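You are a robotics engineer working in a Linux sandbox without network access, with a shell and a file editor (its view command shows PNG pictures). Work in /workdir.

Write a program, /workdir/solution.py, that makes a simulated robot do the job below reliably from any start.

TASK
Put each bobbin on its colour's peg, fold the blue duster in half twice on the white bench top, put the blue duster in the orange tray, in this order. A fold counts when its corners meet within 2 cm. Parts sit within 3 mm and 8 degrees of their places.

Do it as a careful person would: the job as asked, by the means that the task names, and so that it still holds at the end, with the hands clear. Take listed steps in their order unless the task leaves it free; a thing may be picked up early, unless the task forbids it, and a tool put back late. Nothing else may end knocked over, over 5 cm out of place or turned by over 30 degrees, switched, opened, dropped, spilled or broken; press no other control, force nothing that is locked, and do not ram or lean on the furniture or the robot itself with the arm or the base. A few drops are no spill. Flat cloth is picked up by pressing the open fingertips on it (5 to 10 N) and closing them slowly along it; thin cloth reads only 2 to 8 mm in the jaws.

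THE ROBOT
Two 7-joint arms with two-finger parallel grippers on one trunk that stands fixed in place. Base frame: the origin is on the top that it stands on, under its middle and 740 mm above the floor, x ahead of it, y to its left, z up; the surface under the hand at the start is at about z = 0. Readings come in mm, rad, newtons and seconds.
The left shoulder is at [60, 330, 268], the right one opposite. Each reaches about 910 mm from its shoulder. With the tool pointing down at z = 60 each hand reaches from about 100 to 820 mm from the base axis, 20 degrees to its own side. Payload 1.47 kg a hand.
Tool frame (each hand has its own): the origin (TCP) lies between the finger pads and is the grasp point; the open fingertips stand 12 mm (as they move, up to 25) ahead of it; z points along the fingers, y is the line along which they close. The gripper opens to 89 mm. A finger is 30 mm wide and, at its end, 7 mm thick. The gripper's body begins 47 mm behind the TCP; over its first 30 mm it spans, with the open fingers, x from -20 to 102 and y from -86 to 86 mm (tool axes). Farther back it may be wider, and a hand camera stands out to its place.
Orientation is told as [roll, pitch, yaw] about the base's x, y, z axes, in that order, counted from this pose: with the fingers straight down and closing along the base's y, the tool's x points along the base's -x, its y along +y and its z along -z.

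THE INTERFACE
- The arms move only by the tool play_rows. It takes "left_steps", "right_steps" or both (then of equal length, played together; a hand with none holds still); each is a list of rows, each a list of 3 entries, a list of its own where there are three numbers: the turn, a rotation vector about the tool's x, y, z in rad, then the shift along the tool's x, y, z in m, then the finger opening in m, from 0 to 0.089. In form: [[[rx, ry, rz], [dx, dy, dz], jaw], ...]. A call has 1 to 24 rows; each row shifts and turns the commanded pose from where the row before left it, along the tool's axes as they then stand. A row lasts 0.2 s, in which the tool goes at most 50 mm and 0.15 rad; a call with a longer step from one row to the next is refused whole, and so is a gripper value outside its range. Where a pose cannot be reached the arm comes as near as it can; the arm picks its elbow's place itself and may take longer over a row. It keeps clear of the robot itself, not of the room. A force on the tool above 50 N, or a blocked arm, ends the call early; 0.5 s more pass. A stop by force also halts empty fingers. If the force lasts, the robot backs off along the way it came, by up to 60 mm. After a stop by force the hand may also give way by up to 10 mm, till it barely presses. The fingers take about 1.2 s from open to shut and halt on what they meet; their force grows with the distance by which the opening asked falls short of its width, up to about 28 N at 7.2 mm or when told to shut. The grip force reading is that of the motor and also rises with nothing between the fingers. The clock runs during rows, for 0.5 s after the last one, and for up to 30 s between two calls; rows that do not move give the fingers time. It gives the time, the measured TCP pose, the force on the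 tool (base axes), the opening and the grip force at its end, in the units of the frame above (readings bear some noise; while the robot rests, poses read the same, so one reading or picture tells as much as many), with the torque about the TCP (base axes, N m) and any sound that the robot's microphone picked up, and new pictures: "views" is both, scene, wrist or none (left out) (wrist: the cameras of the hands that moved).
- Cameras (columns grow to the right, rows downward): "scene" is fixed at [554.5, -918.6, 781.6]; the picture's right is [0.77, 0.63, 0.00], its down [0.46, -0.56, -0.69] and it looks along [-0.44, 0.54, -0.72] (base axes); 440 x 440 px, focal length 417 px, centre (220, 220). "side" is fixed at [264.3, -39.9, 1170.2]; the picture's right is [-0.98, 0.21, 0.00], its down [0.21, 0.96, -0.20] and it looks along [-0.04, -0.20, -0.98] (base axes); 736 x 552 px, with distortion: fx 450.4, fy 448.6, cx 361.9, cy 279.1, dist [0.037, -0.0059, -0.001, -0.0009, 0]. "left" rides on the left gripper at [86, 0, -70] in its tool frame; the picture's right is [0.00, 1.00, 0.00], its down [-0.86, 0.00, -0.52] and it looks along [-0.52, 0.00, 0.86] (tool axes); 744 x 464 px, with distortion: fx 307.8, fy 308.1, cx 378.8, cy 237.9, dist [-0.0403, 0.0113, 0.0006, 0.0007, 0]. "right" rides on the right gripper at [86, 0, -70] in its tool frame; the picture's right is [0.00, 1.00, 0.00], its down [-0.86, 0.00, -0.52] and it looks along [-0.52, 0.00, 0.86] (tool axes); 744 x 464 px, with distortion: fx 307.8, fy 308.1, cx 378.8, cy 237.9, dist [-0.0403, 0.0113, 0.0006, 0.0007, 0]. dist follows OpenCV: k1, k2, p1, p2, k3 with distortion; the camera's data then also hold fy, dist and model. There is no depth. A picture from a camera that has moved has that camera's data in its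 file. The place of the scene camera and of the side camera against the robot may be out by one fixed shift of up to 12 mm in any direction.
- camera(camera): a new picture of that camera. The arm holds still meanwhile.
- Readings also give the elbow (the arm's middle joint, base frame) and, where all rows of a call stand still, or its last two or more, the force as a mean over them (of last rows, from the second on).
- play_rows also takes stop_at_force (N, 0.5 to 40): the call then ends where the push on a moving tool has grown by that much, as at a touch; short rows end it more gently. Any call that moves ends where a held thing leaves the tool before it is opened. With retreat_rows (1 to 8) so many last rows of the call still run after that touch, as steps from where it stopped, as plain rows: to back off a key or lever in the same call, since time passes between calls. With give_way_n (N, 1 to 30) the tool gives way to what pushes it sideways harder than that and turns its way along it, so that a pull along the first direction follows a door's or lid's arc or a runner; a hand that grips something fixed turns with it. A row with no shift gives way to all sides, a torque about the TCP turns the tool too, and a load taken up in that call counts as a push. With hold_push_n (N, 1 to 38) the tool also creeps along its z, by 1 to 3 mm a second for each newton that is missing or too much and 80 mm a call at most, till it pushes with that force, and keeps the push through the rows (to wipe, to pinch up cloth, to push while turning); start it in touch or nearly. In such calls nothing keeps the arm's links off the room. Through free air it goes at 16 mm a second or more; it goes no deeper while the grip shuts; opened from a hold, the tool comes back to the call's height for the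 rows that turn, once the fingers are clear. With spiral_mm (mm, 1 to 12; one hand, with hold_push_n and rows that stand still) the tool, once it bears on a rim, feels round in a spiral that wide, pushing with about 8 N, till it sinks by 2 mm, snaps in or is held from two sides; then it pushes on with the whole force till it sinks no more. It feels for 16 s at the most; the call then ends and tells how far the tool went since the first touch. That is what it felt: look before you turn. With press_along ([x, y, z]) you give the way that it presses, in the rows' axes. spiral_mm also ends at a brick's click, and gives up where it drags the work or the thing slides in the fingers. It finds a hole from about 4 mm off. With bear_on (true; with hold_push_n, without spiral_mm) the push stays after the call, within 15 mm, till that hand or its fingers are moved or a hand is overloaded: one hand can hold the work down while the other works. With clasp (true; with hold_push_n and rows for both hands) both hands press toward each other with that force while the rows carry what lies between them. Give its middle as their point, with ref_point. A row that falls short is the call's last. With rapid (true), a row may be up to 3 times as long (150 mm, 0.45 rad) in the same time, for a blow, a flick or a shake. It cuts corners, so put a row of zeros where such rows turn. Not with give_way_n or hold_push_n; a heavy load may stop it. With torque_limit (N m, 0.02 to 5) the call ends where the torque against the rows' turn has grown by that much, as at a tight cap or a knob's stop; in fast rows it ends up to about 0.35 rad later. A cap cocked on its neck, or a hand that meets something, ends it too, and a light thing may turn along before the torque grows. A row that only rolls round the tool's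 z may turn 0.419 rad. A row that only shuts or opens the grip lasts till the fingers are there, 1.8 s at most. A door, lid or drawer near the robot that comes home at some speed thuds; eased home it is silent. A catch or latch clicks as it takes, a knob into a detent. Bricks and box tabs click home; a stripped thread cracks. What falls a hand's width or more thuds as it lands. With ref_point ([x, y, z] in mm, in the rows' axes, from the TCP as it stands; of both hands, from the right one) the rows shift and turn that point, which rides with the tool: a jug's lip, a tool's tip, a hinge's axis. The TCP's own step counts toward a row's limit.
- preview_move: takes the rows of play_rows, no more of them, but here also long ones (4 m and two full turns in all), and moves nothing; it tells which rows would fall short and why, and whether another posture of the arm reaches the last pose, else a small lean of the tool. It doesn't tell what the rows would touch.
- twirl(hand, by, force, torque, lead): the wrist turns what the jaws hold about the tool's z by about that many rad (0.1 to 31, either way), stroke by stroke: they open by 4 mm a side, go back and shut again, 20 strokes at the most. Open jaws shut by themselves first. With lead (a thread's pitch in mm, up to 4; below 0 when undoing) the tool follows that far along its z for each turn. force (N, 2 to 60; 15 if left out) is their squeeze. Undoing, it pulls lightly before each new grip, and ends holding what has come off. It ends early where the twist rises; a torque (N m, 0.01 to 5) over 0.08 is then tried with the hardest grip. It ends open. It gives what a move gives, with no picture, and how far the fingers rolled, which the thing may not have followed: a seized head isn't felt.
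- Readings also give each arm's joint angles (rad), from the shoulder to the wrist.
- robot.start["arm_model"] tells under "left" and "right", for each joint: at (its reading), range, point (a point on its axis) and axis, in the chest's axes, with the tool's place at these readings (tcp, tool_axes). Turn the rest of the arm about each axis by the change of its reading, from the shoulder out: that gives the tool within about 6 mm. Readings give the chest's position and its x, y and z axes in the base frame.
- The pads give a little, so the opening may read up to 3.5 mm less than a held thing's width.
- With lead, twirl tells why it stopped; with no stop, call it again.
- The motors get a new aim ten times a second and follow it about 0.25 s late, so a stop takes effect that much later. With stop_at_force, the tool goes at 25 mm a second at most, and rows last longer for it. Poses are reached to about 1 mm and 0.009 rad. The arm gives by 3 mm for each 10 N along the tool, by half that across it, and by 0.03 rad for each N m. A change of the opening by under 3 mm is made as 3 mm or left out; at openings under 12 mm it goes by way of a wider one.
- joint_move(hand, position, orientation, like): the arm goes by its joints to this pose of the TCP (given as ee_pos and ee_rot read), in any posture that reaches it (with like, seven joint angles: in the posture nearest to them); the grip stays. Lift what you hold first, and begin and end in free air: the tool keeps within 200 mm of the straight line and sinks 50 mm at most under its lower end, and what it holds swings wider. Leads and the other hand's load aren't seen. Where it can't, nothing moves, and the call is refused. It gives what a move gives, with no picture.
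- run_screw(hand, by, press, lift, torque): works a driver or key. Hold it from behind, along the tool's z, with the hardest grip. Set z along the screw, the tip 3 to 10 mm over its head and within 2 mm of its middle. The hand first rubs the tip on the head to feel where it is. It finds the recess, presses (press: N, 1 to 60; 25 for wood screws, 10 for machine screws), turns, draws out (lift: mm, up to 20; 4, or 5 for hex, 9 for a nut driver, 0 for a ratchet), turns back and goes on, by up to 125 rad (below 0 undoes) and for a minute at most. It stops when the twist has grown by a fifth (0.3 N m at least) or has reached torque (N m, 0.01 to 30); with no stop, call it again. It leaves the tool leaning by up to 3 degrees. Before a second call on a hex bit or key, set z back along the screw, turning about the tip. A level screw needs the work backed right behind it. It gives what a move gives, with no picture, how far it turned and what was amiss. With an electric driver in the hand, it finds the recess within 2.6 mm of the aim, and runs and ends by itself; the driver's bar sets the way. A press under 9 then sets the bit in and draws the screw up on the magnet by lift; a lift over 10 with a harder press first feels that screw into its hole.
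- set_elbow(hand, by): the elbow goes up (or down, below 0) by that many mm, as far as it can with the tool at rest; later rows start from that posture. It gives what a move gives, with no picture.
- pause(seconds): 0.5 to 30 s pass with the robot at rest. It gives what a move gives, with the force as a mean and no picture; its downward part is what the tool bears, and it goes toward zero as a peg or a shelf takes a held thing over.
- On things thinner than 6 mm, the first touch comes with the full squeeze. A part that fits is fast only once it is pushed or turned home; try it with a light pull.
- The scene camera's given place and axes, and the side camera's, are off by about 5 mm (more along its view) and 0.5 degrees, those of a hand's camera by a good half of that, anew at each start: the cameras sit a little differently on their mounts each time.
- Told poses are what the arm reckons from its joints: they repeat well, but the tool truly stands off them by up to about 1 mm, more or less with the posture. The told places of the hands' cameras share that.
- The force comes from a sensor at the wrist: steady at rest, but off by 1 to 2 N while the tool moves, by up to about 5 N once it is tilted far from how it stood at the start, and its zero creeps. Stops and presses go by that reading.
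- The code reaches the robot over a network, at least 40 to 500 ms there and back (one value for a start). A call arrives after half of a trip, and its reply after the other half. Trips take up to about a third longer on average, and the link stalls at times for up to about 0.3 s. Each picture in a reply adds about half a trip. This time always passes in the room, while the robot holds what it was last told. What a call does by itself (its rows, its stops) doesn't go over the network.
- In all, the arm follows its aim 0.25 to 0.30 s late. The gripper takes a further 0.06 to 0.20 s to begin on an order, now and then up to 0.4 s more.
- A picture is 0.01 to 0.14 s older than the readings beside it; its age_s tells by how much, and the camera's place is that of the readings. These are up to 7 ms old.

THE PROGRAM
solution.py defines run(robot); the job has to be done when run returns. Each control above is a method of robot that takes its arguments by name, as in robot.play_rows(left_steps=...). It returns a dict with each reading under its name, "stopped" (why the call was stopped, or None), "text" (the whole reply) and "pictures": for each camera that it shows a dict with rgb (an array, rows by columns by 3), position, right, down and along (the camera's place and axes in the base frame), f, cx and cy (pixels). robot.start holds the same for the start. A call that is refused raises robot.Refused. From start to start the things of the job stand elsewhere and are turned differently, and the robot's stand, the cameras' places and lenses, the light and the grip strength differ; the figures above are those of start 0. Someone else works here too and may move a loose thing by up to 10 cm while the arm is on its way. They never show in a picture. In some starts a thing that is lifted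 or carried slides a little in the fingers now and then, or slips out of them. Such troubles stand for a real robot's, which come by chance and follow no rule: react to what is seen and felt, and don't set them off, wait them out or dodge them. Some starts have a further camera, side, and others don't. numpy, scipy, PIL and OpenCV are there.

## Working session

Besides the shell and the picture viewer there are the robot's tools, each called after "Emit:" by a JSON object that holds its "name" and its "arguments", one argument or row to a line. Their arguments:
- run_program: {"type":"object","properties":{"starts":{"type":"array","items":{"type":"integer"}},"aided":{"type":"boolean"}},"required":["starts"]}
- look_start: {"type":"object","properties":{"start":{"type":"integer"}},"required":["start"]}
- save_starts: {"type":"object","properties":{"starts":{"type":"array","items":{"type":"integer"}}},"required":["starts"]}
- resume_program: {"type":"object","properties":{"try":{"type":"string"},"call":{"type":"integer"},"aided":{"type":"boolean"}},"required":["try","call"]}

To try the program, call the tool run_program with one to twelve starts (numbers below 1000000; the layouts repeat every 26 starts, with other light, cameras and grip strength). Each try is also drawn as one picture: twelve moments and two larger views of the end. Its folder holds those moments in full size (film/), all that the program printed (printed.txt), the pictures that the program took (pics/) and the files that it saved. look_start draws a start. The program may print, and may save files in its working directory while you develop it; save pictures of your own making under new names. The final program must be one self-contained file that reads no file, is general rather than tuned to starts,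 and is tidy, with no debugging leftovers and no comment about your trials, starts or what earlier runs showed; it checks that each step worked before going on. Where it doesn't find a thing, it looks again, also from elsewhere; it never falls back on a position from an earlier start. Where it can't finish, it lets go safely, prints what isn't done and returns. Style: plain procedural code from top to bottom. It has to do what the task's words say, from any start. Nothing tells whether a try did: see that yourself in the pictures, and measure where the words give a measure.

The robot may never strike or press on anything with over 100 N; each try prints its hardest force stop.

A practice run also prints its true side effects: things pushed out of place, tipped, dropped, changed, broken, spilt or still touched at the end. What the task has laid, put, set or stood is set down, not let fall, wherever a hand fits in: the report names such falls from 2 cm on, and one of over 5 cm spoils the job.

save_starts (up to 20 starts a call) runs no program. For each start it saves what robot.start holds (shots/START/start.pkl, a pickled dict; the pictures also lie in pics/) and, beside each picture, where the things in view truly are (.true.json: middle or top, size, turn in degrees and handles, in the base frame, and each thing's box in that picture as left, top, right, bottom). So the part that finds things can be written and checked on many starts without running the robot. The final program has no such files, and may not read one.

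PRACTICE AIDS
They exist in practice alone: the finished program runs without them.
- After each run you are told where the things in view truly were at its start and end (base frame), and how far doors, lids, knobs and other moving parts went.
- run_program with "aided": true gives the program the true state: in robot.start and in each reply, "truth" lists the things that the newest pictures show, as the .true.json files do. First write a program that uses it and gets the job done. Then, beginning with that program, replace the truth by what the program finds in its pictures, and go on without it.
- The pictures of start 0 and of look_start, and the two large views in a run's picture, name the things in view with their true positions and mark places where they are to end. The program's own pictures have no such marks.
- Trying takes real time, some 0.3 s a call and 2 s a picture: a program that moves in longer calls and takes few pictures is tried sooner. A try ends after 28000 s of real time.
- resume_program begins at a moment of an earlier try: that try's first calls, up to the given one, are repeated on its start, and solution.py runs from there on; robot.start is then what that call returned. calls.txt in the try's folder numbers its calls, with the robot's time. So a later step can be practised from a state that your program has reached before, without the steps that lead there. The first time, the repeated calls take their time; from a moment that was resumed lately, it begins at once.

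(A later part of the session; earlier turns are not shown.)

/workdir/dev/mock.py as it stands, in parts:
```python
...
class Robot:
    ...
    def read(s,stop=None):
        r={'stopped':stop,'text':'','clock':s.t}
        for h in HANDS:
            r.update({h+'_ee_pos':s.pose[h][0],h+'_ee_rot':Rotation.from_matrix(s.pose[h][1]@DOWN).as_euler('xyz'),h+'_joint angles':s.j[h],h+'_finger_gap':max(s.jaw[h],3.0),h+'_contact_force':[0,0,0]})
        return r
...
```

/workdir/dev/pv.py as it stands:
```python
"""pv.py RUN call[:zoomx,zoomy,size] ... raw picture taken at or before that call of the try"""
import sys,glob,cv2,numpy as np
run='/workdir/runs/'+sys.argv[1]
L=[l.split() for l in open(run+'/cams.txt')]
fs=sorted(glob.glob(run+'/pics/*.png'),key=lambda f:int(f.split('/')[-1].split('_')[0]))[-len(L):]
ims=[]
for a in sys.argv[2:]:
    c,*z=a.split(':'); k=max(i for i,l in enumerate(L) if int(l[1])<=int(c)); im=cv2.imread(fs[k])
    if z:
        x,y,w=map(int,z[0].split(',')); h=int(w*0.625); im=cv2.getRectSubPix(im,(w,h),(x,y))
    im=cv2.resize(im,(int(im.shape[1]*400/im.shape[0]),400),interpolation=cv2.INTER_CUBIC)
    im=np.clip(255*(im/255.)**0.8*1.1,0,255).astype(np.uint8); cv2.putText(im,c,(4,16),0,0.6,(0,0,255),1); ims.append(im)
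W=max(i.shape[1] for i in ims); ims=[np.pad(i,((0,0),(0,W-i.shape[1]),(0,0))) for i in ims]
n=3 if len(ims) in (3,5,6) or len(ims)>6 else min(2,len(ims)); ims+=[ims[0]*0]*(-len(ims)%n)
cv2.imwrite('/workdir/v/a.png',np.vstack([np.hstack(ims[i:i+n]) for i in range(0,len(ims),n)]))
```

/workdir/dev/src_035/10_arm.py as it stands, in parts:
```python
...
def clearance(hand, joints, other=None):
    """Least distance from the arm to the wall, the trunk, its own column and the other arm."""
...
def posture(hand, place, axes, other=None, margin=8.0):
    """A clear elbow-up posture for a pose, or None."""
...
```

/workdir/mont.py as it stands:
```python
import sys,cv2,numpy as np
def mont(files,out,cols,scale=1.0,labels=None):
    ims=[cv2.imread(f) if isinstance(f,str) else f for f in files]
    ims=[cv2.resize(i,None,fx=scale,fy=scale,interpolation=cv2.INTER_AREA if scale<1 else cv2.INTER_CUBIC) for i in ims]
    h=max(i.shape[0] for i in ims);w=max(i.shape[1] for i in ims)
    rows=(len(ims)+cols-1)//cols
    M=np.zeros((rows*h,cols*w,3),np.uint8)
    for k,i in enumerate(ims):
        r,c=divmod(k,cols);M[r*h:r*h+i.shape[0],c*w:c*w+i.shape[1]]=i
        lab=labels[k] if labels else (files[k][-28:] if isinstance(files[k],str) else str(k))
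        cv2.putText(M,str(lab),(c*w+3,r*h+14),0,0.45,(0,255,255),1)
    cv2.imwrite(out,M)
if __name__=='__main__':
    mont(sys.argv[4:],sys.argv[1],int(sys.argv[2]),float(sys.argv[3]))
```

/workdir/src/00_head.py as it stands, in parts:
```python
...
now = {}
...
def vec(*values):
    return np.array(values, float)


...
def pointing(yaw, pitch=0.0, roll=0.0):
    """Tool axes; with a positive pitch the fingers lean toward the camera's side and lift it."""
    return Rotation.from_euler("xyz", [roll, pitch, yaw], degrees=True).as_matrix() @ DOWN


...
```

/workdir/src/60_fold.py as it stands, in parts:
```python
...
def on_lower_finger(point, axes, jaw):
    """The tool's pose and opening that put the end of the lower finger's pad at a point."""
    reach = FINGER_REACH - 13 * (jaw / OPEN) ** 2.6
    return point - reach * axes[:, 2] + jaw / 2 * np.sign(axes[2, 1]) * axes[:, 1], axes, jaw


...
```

```bash
cd /workdir && cat dev/mock.py dev/e10.py dev/off.py; python3 dev/pv.py 036_start6 21 22 29 30
```

```text
exec(open('/workdir/dev/off.py').read())
np.set_printoptions(precision=0)
layout=int(sys.argv[1]); T=truth(layout)
FRONT=round(T['cloth tray']['top'][0]+190,-1); TY=T['cloth tray']['top'][1]; TX=FRONT-190
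LO=np.array([-300.,-1100.])
def base():
    im=np.zeros((1100,2100,3),np.uint8); im[:]=(40,65,55)
    im[int(FRONT-680-LO[0]):int(FRONT+10-LO[0]), int(TY-1025-LO[1]):int(TY+255-LO[1])]=165
    im[int(TX-136-LO[0]):int(TX+136-LO[0]), int(TY-136-LO[1]):int(TY+136-LO[1])]=(160,85,45)
    return im
def poly(pts,ang=0):
    im=base(); m=np.zeros(im.shape[:2],np.uint8)
    cv2.fillPoly(m,[(np.array(pts)-LO)[:,::-1].round().astype(np.int32)],1)
    X,Y=np.nonzero(m); s=(X*toward(ang)[0]+Y*toward(ang)[1])%33<6
    im[X,Y]=np.where(s[:,None],(110,120,135),(50,65,95)); return im
h=T['bobbin holder']; now.update(front=FRONT,holder=vec(*h['centre'][:2],h['yaw']),tray=vec(TX,TY,0)); yc=beside_tray(0); ys=spreading_place()
rect=lambda x0,x1,y0,y1:[(x0,y0),(x1,y0),(x1,y1),(x0,y1)]
SK=float(sys.argv[2]) if len(sys.argv)>2 else 0
rot=lambda p:(np.array(p)-np.mean(p,axis=0))@plane_turn(SK).T+np.mean(p,axis=0)
x=FRONT-130; yl=min(TY-176,150)-60; ya=TY-136-55-16
STATES={'heap':poly([(x-110,yc-60),(x+20,yc-140),(x+80,yc-20),(x+40,yc+100),(x-90,yc+90)],20),
 'kite':poly([(x,yl),(x+95,yl-95),(x,yl-490),(x-95,yl-95)],45), 'tri':poly([(FRONT-240,ya),(FRONT-60,ya-210),(FRONT-240,ya-360),(FRONT-250,ya-440)],40),
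 'flat':poly(rect(FRONT-300,FRONT-12,ys-195,ys+195)), 'half':poly(rot(rect(FRONT-224,FRONT-35,yc-189,yc+189)),SK), 'quarter':poly(rect(FRONT-160,FRONT+35,min(TY-262,70)-95,min(TY-262,70)+95)), 'tray':poly(rect(TX-95,TX+95,TY-95,TY+95))}
W=['heap']; TAG=['']; worst={}
def cloth_log(tag,duster=None,scene=False):
    if tag=='survey': print(W[0],end=' ')
    low=[f'{k[0]} {v[0]:.0f} {v[1]}' for k,v in worst.items() if v[0]<8]; worst.clear()
    if low: print('   LOG',tag,*low)
    W[0]={'hanging':'kite','taut':'tri' if W[0]=='kite' else 'flat','ridge laid':{'flat':'half','half':'quarter'}.get(W[0],'tray')}.get(tag,W[0])
def keep(t): pass
def trace(*a):
    if a[0]=='edge': print(a[1][0],a[2].round(),a[3] and (round(a[3][0]),a[3][1]),a[4],end='; ')
st=pickle.load(open('/workdir/shots/0/start.pkl','rb'))
class Robot:
    class Refused(Exception): pass
    def __init__(s):
        s.start=st; s.j={h:np.array(st[h+'_joint angles']) for h in HANDS}; s.jaw={h:89. for h in HANDS}
        s.pose={h:forward(h,s.j[h])[:2] for h in HANDS}; s.t=0
    def read(s,stop=None):
        r={'stopped':stop,'text':'','clock':s.t}
        for h in HANDS:
            r.update({h+'_ee_pos':s.pose[h][0],h+'_ee_rot':Rotation.from_matrix(s.pose[h][1]@DOWN).as_euler('xyz'),h+'_joint angles':s.j[h],h+'_finger_gap':max(s.jaw[h],3.0),h+'_contact_force':[0,0,0]})
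        return r
    def pause(s,seconds): s.t+=seconds; return s.read()
    def preview_move(s,**k): return s.read()
    def joint_move(s,hand,position,orientation,like):
        s.j[hand]=np.array(like); s.pose[hand]=forward(hand,s.j[hand])[:2]; s.t+=2; return s.read()
    def play_rows(s,**k):
        s.t+=0.7
        for i in range(len(k.get('left_steps') or k['right_steps'])):
            s.t+=0.2
            for h in HANDS:
                if h+'_steps' not in k: continue
                r,d,jaw=k[h+'_steps'][i]; p,R=s.pose[h]
                assert norm(d)<=0.05 and norm(r)<=0.15 and 0<=jaw<=0.089,(r,d,jaw)
                s.pose[h]=(p+R@d*1000,R@Rotation.from_rotvec(r).as_matrix()); s.jaw[h]=jaw*1000
                j=inverse(h,*s.pose[h],s.j[h])
                if j is None: print('   UNREACH',h,s.pose[h][0],s.j[h].round(2).tolist())
                else: s.j[h]=j
                c=clearance(h,s.j[h],arm_balls(other_hand(h),s.j[other_hand(h)]))
                if c<worst.get(h,(999,))[0]: worst[h]=(c,s.pose[h][0].round().astype(int).tolist())
                if 'stop_at_force' in k and s.pose[h][0][2]<26 and s.pose[h][0][0]<FRONT+15: return s.read('touch')
        return s.read()
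    def camera(s,camera):
        p,R=s.pose[camera]; F=R@np.array([[0,1,0],[-0.8554,0,-0.518],[-0.518,0,0.8554]]).T
        pic={'position':p+R@[86,0,-70],'right':F[:,0],'down':F[:,1],'along':F[:,2],'f':308,'cx':372,'cy':232,'rgb':None}
        v=corrected(pic,np.zeros(6)); px=np.dstack(np.meshgrid(np.arange(744),np.arange(464))).reshape(-1,2)
        xy=(on_level(v,px,2.0)-LO).reshape(464,744,2).astype(np.float32)
        pic['rgb']=cv2.remap(STATES[W[0]],xy[...,1],xy[...,0],cv2.INTER_LINEAR)
        return {'pictures':{camera:pic}}
robot=Robot(); begin(robot); now['reading']=robot.read()
h=T['bobbin holder']; now.update(front=FRONT,holder=vec(*h['centre'][:2],h['yaw']),colours=list(COLOURS))
TUNE['rounds']=7
fold_duster(); print('time',robot.t)
BUDGET = 3900
class TimeUp(Exception): pass
_keep = keep
def corner_view(tip, direction):
    park("right")
    for pitch, turn in itertools.product((-25, -12), (0, 25, -25, 45)):
        axes = pointing(direction + turn - 180, pitch)
        place = at(tip, 10) - 160 * unit(axes @ vec(-0.39, 0, 0.92)) - axes @ vec(86, 0, -70)
        if posture("left", place, axes) is not None and travel("left", at(place, 130), axes):
            go("left", place, axes, OPEN); look("left"); trace("OBLIQUE", _PIC[0], pitch, turn); return
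def keep(tag):
    _keep(tag)
    if _time.time() - _T0 > BUDGET and tag.startswith("folds0"): raise TimeUp()
_is_folded = is_folded
def is_folded(duster, folds):
    ok = _is_folded(duster, folds)
    trace("VERDICT", folds, ok, "pic", _PIC[0], "tray" if in_tray(duster) else "bench", spread_true())
    if folds == 2 and ok:
        q = quadrangle_of(duster)
        corner_view(*((q[1], -45) if in_tray(duster) else (q[2], -135))); park("left")
    return ok
@guard
def run(robot):
    begin(robot)
    try:
        put_bobbins(survey()); keep('bobbins')
    except GiveUp as reason:
        trace("GAVE UP", reason); let_go_safely()
    try:
        while True:
            fold_duster(); trace("DONE", spread_true())
            if _time.time() - _T0 > BUDGET - 900: break
    except TimeUp:
        trace("TIME UP")
import sys, glob, json, pickle, os
src=''.join(open(f).read() for f in sorted(glob.glob('/workdir/src/*.py')))
def trace(*a): print(*a)
exec(src)
np.set_printoptions(precision=2,suppress=True,linewidth=200)
read_arm_model(pickle.load(open('/workdir/shots/0/start.pkl','rb')))
now['front']=500.0
def truth(i):
    T = {}
    for j in (i%26, i%26 + 26):
        for f in glob.glob(f'/workdir/shots/{j}/pics/*.true.json'):
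            for t in json.load(open(f))['things']: T[t['name']] = t
    return T
def loadview(f, gap=89, corr=np.zeros(6)):
    c = json.load(open(f.replace('.png', '.json')))
    c['rgb'] = cv2.imread(f)[:, :, ::-1].copy()
    v = corrected(c, corr)
    if 'scene' in f or 'side' in f:
        v['free']=np.full(c['rgb'].shape[:2],255,np.uint8); return v
    cam=np.array([[0,1,0],[-0.8554,0,-0.518],[-0.518,0,0.8554]]).T
    R=v['frame']@cam.T; p=v['place']-R@[86,0,-70]
    now['reading']={'right_ee_pos':p,'right_ee_rot':Rotation.from_matrix(R@DOWN).as_euler('xyz'),'right_finger_gap':gap}
    v['free']=free_of_fingers(v,'right'); v['tcp']=p; v['tool']=R
    return v
sys.path.insert(0,'/workdir')
from mont import mont
def load_state(run):
    f=sorted(glob.glob(run+'/state_*.pkl'))
    if f:
        s=pickle.load(open(f[0],'rb')); now.update({k:s[k] for k in ('front','holder','colours','left camera','right camera')})
def draw_duster(f, gap=89, true=None, lo=None, size=(300,620), scale=1.0):
    hand='left' if 'left' in f else 'right'
    v=loadview(f,gap,now.get(hand+' camera',np.zeros(6))); d=see_duster(v)
    mid=d['middle'] if d else v['tcp'][:2]
    lo=mid-np.array(size)/2 if lo is None else np.array(lo,float)
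    xy=grid(lo,lo+np.array(size)-0.01,1/scale); c,seen=sample(v,xy,3.0)
    im=np.ascontiguousarray(np.clip(c[...,::-1]*1.2,0,255).astype(np.uint8))
    px=lambda p:(int(round((p[1]-lo[1])*scale)),int(round((p[0]-lo[0])*scale)))
    if d:
        for p,h in zip(d['outline'][::2],d['hidden'][::2]): cv2.circle(im,px(p),0,(0,0,0) if h else (0,255,255),-1)
        for k in d['corners']:
            col=(0,200,0) if k['score']>0.35 else (0,0,255)
            if k['score']>0.1:
                for e,l in zip(k['edges'],k['lengths']): cv2.line(im,px(k['tip']),px(k['tip']+e*l),col,1)
            cv2.putText(im,'%d'%(100*k['score']),px(k['tip']-k['inward']*14+vec(4,-8)),0,0.45,col,1)
    for t in (true if true is not None else []): cv2.circle(im,px(t),4+int(min(t[2],60)/6),(255,0,255),1)
    cv2.putText(im,f.split('runs/')[-1].replace('/pics','').replace('start',''),(2,12),0,0.4,(0,0,0),1)
    return im,d
def tile(ims,cols,out='/workdir/v/a.png'):
    h=max(i.shape[0] for i in ims); w=max(i.shape[1] for i in ims)
    ims=[np.pad(i,((0,h-i.shape[0]),(0,w-i.shape[1]),(0,0))) for i in ims]
    ims+=[np.zeros((h,w,3),np.uint8)]*(-len(ims)%cols)
    cv2.imwrite(out,np.vstack([np.hstack(ims[i:i+cols]) for i in range(0,len(ims),cols)]))
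```

View /workdir/v/a.png

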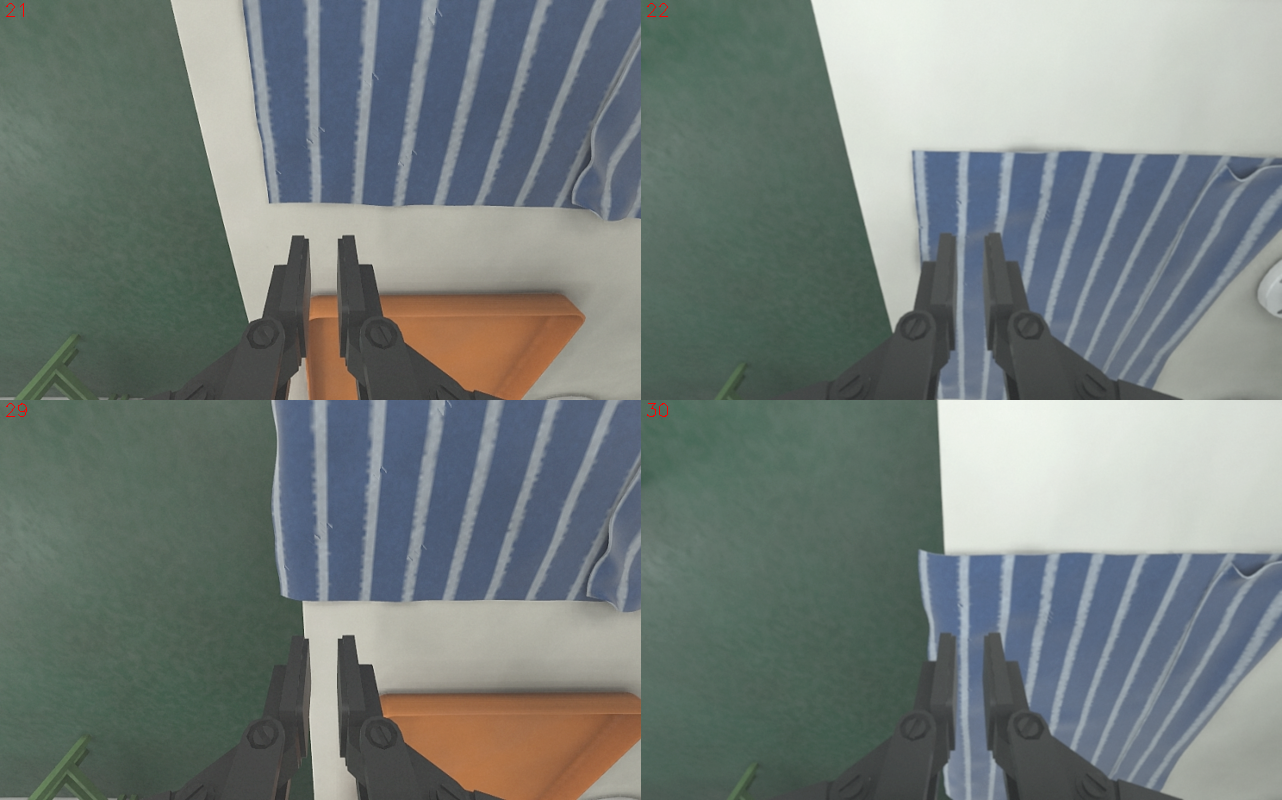

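```bash
cd /workdir && cat > dev/t40.py <<'EOF'
exec(open('/workdir/dev/off.py').read())
np.set_printoptions(precision=1)
for front in (450.,500.):
  now['front']=front; now['edge']=front+10
  for hand,ys in (('left',(200,100,0,-70,-150)),('right',(-150,-300,-456,-550))):
    for y in ys:
      out=[]
      for yaw,roll in ((90,45),(90,35),(90,-45),(-90,-45),(-90,45)):
        axes=pointing(yaw,0,roll)
        r=[]
        for x,z in ((front+60,40),(front+60,-32),(front+15,-32),(front+15,7)):
            p,_,_=on_lower_finger(vec(x,y,z),axes,76)
            j=posture(hand,p,axes,margin=-200)
            r.append('--' if j is None else '%d'%clearance(hand,j))
        out.append('/'.join(r))
      print(front,hand,y,out)
print(pointing(90,0,45).round(2), pointing(-90,0,-45).round(2))
print(now['left arm']['range'])
EOF
python3 dev/t40.py; tail -15 runs/036_start6/calls.txt | cut -c1-150; sed -n 278,290p runs/036_start6/calls.txt | cut -c1-200
```

```text
450.0 left 200 ['86/48/41/41', '80/48/29/47', '71/0/0/38', '86/48/41/41', '71/0/0/38']
450.0 left 100 ['86/48/41/41', '80/48/30/47', '71/0/0/38', '86/48/41/41', '71/0/0/38']
450.0 left 0 ['86/48/41/41', '80/48/30/47', '71/0/0/38', '86/48/41/41', '71/0/0/38']
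450.0 left -70 ['--/--/41/41', '80/48/29/47', '71/0/0/38', '--/--/41/41', '71/0/0/38']
450.0 left -150 ['--/--/--/--', '--/--/30/47', '71/0/0/38', '--/--/--/--', '71/0/0/38']
450.0 right -150 ['86/48/41/41', '80/48/30/47', '71/0/0/38', '86/48/41/41', '71/0/0/38']
450.0 right -300 ['86/48/41/41', '80/48/29/47', '71/0/0/38', '86/48/41/41', '71/0/0/38']
450.0 right -456 ['86/48/41/41', '80/48/29/47', '71/0/0/38', '86/48/41/41', '71/0/0/38']
450.0 right -550 ['86/48/41/41', '80/48/30/47', '71/0/0/38', '86/48/41/41', '71/0/0/38']
500.0 left 200 ['86/48/41/41', '80/48/30/47', '71/0/0/38', '86/48/41/41', '71/0/0/38']
500.0 left 100 ['86/48/41/41', '80/48/30/47', '71/0/0/38', '86/48/41/41', '71/0/0/38']
500.0 left 0 ['--/--/41/41', '80/48/29/47', '71/0/0/38', '--/--/41/41', '71/0/0/38']
500.0 left -70 ['--/--/--/--', '--/--/29/47', '71/0/0/38', '--/--/--/--', '71/0/0/38']
500.0 left -150 ['--/--/--/--', '--/--/--/--', '71/0/0/38', '--/--/--/--', '71/0/0/38']
500.0 right -150 ['86/48/41/41', '80/48/30/47', '71/0/0/38', '86/48/41/41', '71/0/0/38']
500.0 right -300 ['86/48/41/41', '80/48/30/47', '71/0/0/38', '86/48/41/41', '71/0/0/38']
500.0 right -456 ['86/48/41/41', '80/48/30/47', '71/0/0/38', '86/48/41/41', '71/0/0/38']
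500.0 right -550 ['86/48/41/41', '80/48/30/47', '71/0/0/38', '86/48/41/41', '71/0/0/38']
[[-0.  -0.7 -0.7]
 [-1.   0.   0. ]
 [ 0.   0.7 -0.7]] [[-0.   0.7 -0.7]
 [ 1.   0.  -0. ]
 [ 0.  -0.7 -0.7]]
[[-3.1  3.1]
 [-2.   2.1]
 [-3.1  3.1]
 [-0.1  3.2]
 [-3.1  3.1]
 [-1.7  3.1]
 [-3.1  3.1]]
305 485.6 s camera
306 485.9 s camera
307 487.7 s play_rows
308 489.6 s play_rows
309 490.9 s play_rows
310 492.4 s play_rows
311 494.3 s play_rows
312 494.5 s camera
313 494.8 s camera
314 495.2 s camera
315 496.8 s play_rows
316 498.7 s play_rows
317 500.0 s play_rows
318 501.5 s play_rows
319 503.2 s play_rows
278 446.9 s camera
279 447.3 s camera
280 447.6 s camera
281 449.4 s play_rows
282 451.5 s play_rows
283 452.8 s play_rows
284 453.9 s play_rows
285 455.8 s play_rows
286 457.7 s play_rows
287 459.8 s joint_move
288 461.9 s play_rows
289 464.1 s joint_move
290 464.3 s camera
```

```bash
cd /workdir && sed -n '/^def fold_duster/,$p' dev/src_035/50_cloth.py; sed -n '/^def in_tray/,/^def fold_duster/p' dev/src_035/50_cloth.py | head -60; grep -n "^def " src/20_see.py src/30_bobbins.py; sed -n '/^def rise/,/^def hover_posture/p' src/30_bobbins.py | head -60; sed -n '/^def free_of_fingers/,/^def grid/p' src/20_see.py | head -50
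```

```text
def fold_duster():
    """Looks at the duster and takes the next step, until it lies in the tray folded twice; a spoilt fold is done afresh."""
    find_tray()
    now["duster y"], folds = now["tray"][1] - 350, 0
    for _ in range(TUNE["rounds"]):
        duster = find_duster()
        if folds and not is_folded(duster, folds):
            folds = 0
        keep(f"folds{folds}_{_}")
        if folds == 2 and in_tray(duster):
            return
        if folds == 2 and juts_out(duster):
            lay_in_tray(duster)
        elif folds == 1:
            folds += fold_again(duster)
        elif hem_middles(duster):
            folds = int(fold_first(duster, hem_middles(duster)))
        else:
            folds = 0
            spread(duster)
        put_down()
    raise GiveUp("the duster is not folded and in the tray")
def in_tray(duster):
    return np.abs((duster["outline"] - now["tray"][:2]) @ plane_turn(now["tray"][2])).max() < TRAY_HALF - 4


def fold_duster():
src/20_see.py:4:def corrected(picture, correction):
src/20_see.py:13:def look(hand):
src/20_see.py:19:def free_of_fingers(view, hand):
src/20_see.py:33:def project(view, points):
src/20_see.py:45:def rays(view, pixels):
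src/20_see.py:50:def on_level(view, pixels, z):
src/20_see.py:56:def sample(view, xy, z, image=None):
src/20_see.py:63:def grid(low, high, cell):
src/20_see.py:67:def bench_white(view):
src/20_see.py:76:def balanced(view, colours):
src/20_see.py:81:def colour_fit(shades, colour):
src/20_see.py:94:def is_bare(shades):
src/20_see.py:98:def ring_mean(image, inner, outer, cell):
src/20_see.py:105:def rim_points(view, centre, radius, z, reach, spokes=48):
src/20_see.py:119:def fit_circle(view, centre, radius, z, reaches):
src/20_see.py:133:def see_bobbin(view, colour, low, high, top=BOBBIN_HEIGHT, cell=1.5):
src/20_see.py:157:def lying_scores(view, colour, poses, level):
src/20_see.py:177:def see_lying_bobbin(view, colour, low, high, standing):
src/20_see.py:201:def peg_places(pose):
src/20_see.py:205:def search_holder(view, low, high, colours=None, seated=(), cell=3.0):
src/20_see.py:230:def disc_rims(view, pose, reach):
src/20_see.py:235:def fit_holder(view, pose, reaches=(5.0, 3.0, 1.5)):
src/20_see.py:248:def calibrate(views, poses):
src/20_see.py:272:def on_holder(xy, margin=0.0):
src/20_see.py:276:def level_at(xy):
src/20_see.py:280:def bench_edge(view, axis, sign, low, high):
src/20_see.py:291:def map_room(views):
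src/20_see.py:306:def room_at(xy):
src/30_bobbins.py:5:def side_of(hand):
src/30_bobbins.py:9:def rise(hand, height):
src/30_bobbins.py:14:def park(hand):
src/30_bobbins.py:23:def lookouts(hand):
src/30_bobbins.py:33:def look_at(hand, xy, distance, turn=0.0, aside=0.0):
src/30_bobbins.py:46:def survey():
src/30_bobbins.py:65:def track_holder(view):
src/30_bobbins.py:79:def find_holder(hand):
src/30_bobbins.py:85:def calibrate_on_holder(hand):
src/30_bobbins.py:105:def peg_of(colour):
src/30_bobbins.py:109:def loose_bobbin(view, colour, low, high):
src/30_bobbins.py:119:def bobbin_anywhere(views, colour):
src/30_bobbins.py:124:def obstacles_for(colour):
src/30_bobbins.py:129:def finger_room(xy, axes, obstacles):
src/30_bobbins.py:137:def hover_posture(hand, place, axes):
src/30_bobbins.py:145:def approaches(hand, spot, pitch, obstacles=()):
src/30_bobbins.py:156:def hover_over(hand, choices):
src/30_bobbins.py:166:def holds_bobbin(hand):
src/30_bobbins.py:170:def low_way(hand, colour):
src/30_bobbins.py:188:def grip_and_lift(hand, place, axes, colour=None):
src/30_bobbins.py:204:def take_bobbin(hand, colour):
src/30_bobbins.py:222:def release_bobbin(hand, opening=53.0):
src/30_bobbins.py:227:def seat_bobbin(hand, colour, pitch):
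src/30_bobbins.py:257:def free_spots(hand, colour):
src/30_bobbins.py:265:def set_down(hand, colour, choices):
src/30_bobbins.py:279:def helping_hands(hand):
src/30_bobbins.py:286:def shift_bobbin(hand, colour):
src/30_bobbins.py:299:def upright_poses(helper, hand, colour, pitch):
src/30_bobbins.py:313:def stand_up(hand, colour, pose):
src/30_bobbins.py:336:def search_bobbin(hand, colour):
src/30_bobbins.py:352:def is_seated(view, colour):
src/30_bobbins.py:359:def put_bobbin(hand, colour):
src/30_bobbins.py:390:def turn_of(hand, colour):
src/30_bobbins.py:396:def put_bobbins(hand):
def rise(hand, height):
    if place_of(hand)[2] < height - 5:
        go(hand, at(place_of(hand), height))


def park(hand):
    """Takes an empty hand out of the way, high over its own side of the bench."""
    rise(hand, 110)
    for azimuth, height in ((20, 400), (45, 400), (0, 450)):
        azimuth *= side_of(hand)
        if travel(hand, at(foot(hand) + 340 * toward(azimuth), height), pointing(azimuth + 180)):
            return


def lookouts(hand):
    """Views of the bench from high up, from one place after another."""
    rise(hand, 110)
    for azimuth, reach, height, pitch in ((20, 380, 380, 12), (75, 380, 380, 12), (-35, 380, 380, 12),
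                                          (-65, 380, 330, 0), (0, 300, 280, -5), (50, 450, 280, 5), (100, 300, 300, 0)):
        azimuth *= side_of(hand)
        if travel(hand, at(foot(hand) + reach * toward(azimuth), height), pointing(azimuth + 180, pitch)):
            yield look(hand)


def look_at(hand, xy, distance, turn=0.0, aside=0.0):
    """A view of a place on the bench, with the camera turned from its outer side by about that much; or None."""
    for lean, twist in itertools.product((0.0, 15.0, 30.0), (1.0, 0.6)):
        yaw = heading(xy - foot(hand)) + 180 + turn * twist
        axes = pointing(yaw, 22 - lean)
        sight = unit(axes @ vec(-0.39, 0, 0.92))
        place = at(xy + aside * across(toward(yaw)), 0) - distance * sight - axes @ vec(86, 0, -70)
        place[2] = max(place[2], HOVER)
        if travel(hand, place, axes):
            return look(hand)
    return None


def survey():
    """Finds the bench's front edge and the holder, and picks the hand for the bobbins."""
    for hand in HANDS:
        park(hand)
    for hand in HANDS[::-1]:
        views = []
        for view in lookouts(hand):
            views.append(view)
            front, length = max((bench_edge(v, 0, 1, (300, -900), (750, 900)) for v in views), key=lambda e: e[1])
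            view["holder"] = search_holder(view, foot(hand) - (200, 520), foot(hand) + (420, 520), cell=4.0)
            pose, colours, score = max((v["holder"] for v in views), key=lambda h: h[2])
            trace("survey", hand, front, length, view["holder"])
            if len(views) >= 3 and length > 250 and score > 0.5:
                now.update({"front": front - 8, "holder": pose, "colours": colours, "survey": views})
                return min(HANDS, key=lambda h: norm(foot(h) - pose[:2]))
        park(hand)
    raise GiveUp("the bobbin holder is not in sight")


def track_holder(view):
    """Brings the holder's pose up to date from a view; tells whether it was seen."""
    pose, count = fit_holder(view, now["holder"], (3.0, 1.5))
    if count < 110:
def free_of_fingers(view, hand):
    """Mask of the part of a hand camera's picture that its own fingers do not hide."""
    mask = np.full(view["rgb"].shape[:2], 255, np.uint8)
    half = gap_of(hand) / 2
    for side in (-1, 1):
        for outline in (((half - 3, 28), (half + 12, 28), (half + 19, 5), (half + 22, -22), (half - 3, -22)),
                        ((half + 19, -8), (half + 62, -40), (half + 62, -50), (half - 3, -50), (half - 3, -20))):
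            corners = np.array([(x, side * y, z) for x in (-18, 18) for y, z in outline])
            pixels = np.column_stack(project(view, corners @ axes_of(hand).T + place_of(hand)))
            cv2.fillConvexPoly(mask, cv2.convexHull(pixels[pixels[:, 0] > -9000].astype(np.int32)), 0)
    mask[-22:] = 0
    return mask


def project(view, points):
    local = (np.asarray(points, float) - view["place"]) @ view["frame"]
    depth = np.maximum(local[..., 2], 1e-3)
    x, y = local[..., 0] / depth, local[..., 1] / depth
    square = np.minimum(x * x + y * y, 9.0)
    k1, k2, p1, p2, k3 = view["dist"]
    radial = 1 + square * (k1 + square * (k2 + square * k3))
    u = view["matrix"][0, 0] * (x * radial + 2 * p1 * x * y + p2 * (square + 2 * x * x)) + view["matrix"][0, 2]
    v = view["matrix"][1, 1] * (y * radial + p1 * (square + 2 * y * y) + 2 * p2 * x * y) + view["matrix"][1, 2]
    return np.where(square < 9, u, -9999.0), np.where(square < 9, v, -9999.0)


def rays(view, pixels):
    flat = cv2.undistortPoints(np.asarray(pixels, float).reshape(-1, 1, 2), view["matrix"], view["dist"]).reshape(-1, 2)
    return np.column_stack([flat, np.ones(len(flat))]) @ view["frame"].T


def on_level(view, pixels, z):
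    """Where the pixels' rays meet the level z."""
    lines = rays(view, pixels)
    return (view["place"] + lines * ((z - view["place"][2]) / lines[:, 2:]))[:, :2]


def sample(view, xy, z, image=None):
    """Colours at a two-dimensional array of points at heights z, and which of them are in sight."""
    u, v = (c.astype(np.float32) for c in project(view, np.dstack([xy, np.broadcast_to(z, xy.shape[:2])])))
    colours = cv2.remap(np.ascontiguousarray(view["rgb"] if image is None else image), u, v, cv2.INTER_LINEAR)
    return colours.astype(np.float32), cv2.remap(view["free"], u, v, cv2.INTER_LINEAR) == 255


def grid(low, high, cell):
```

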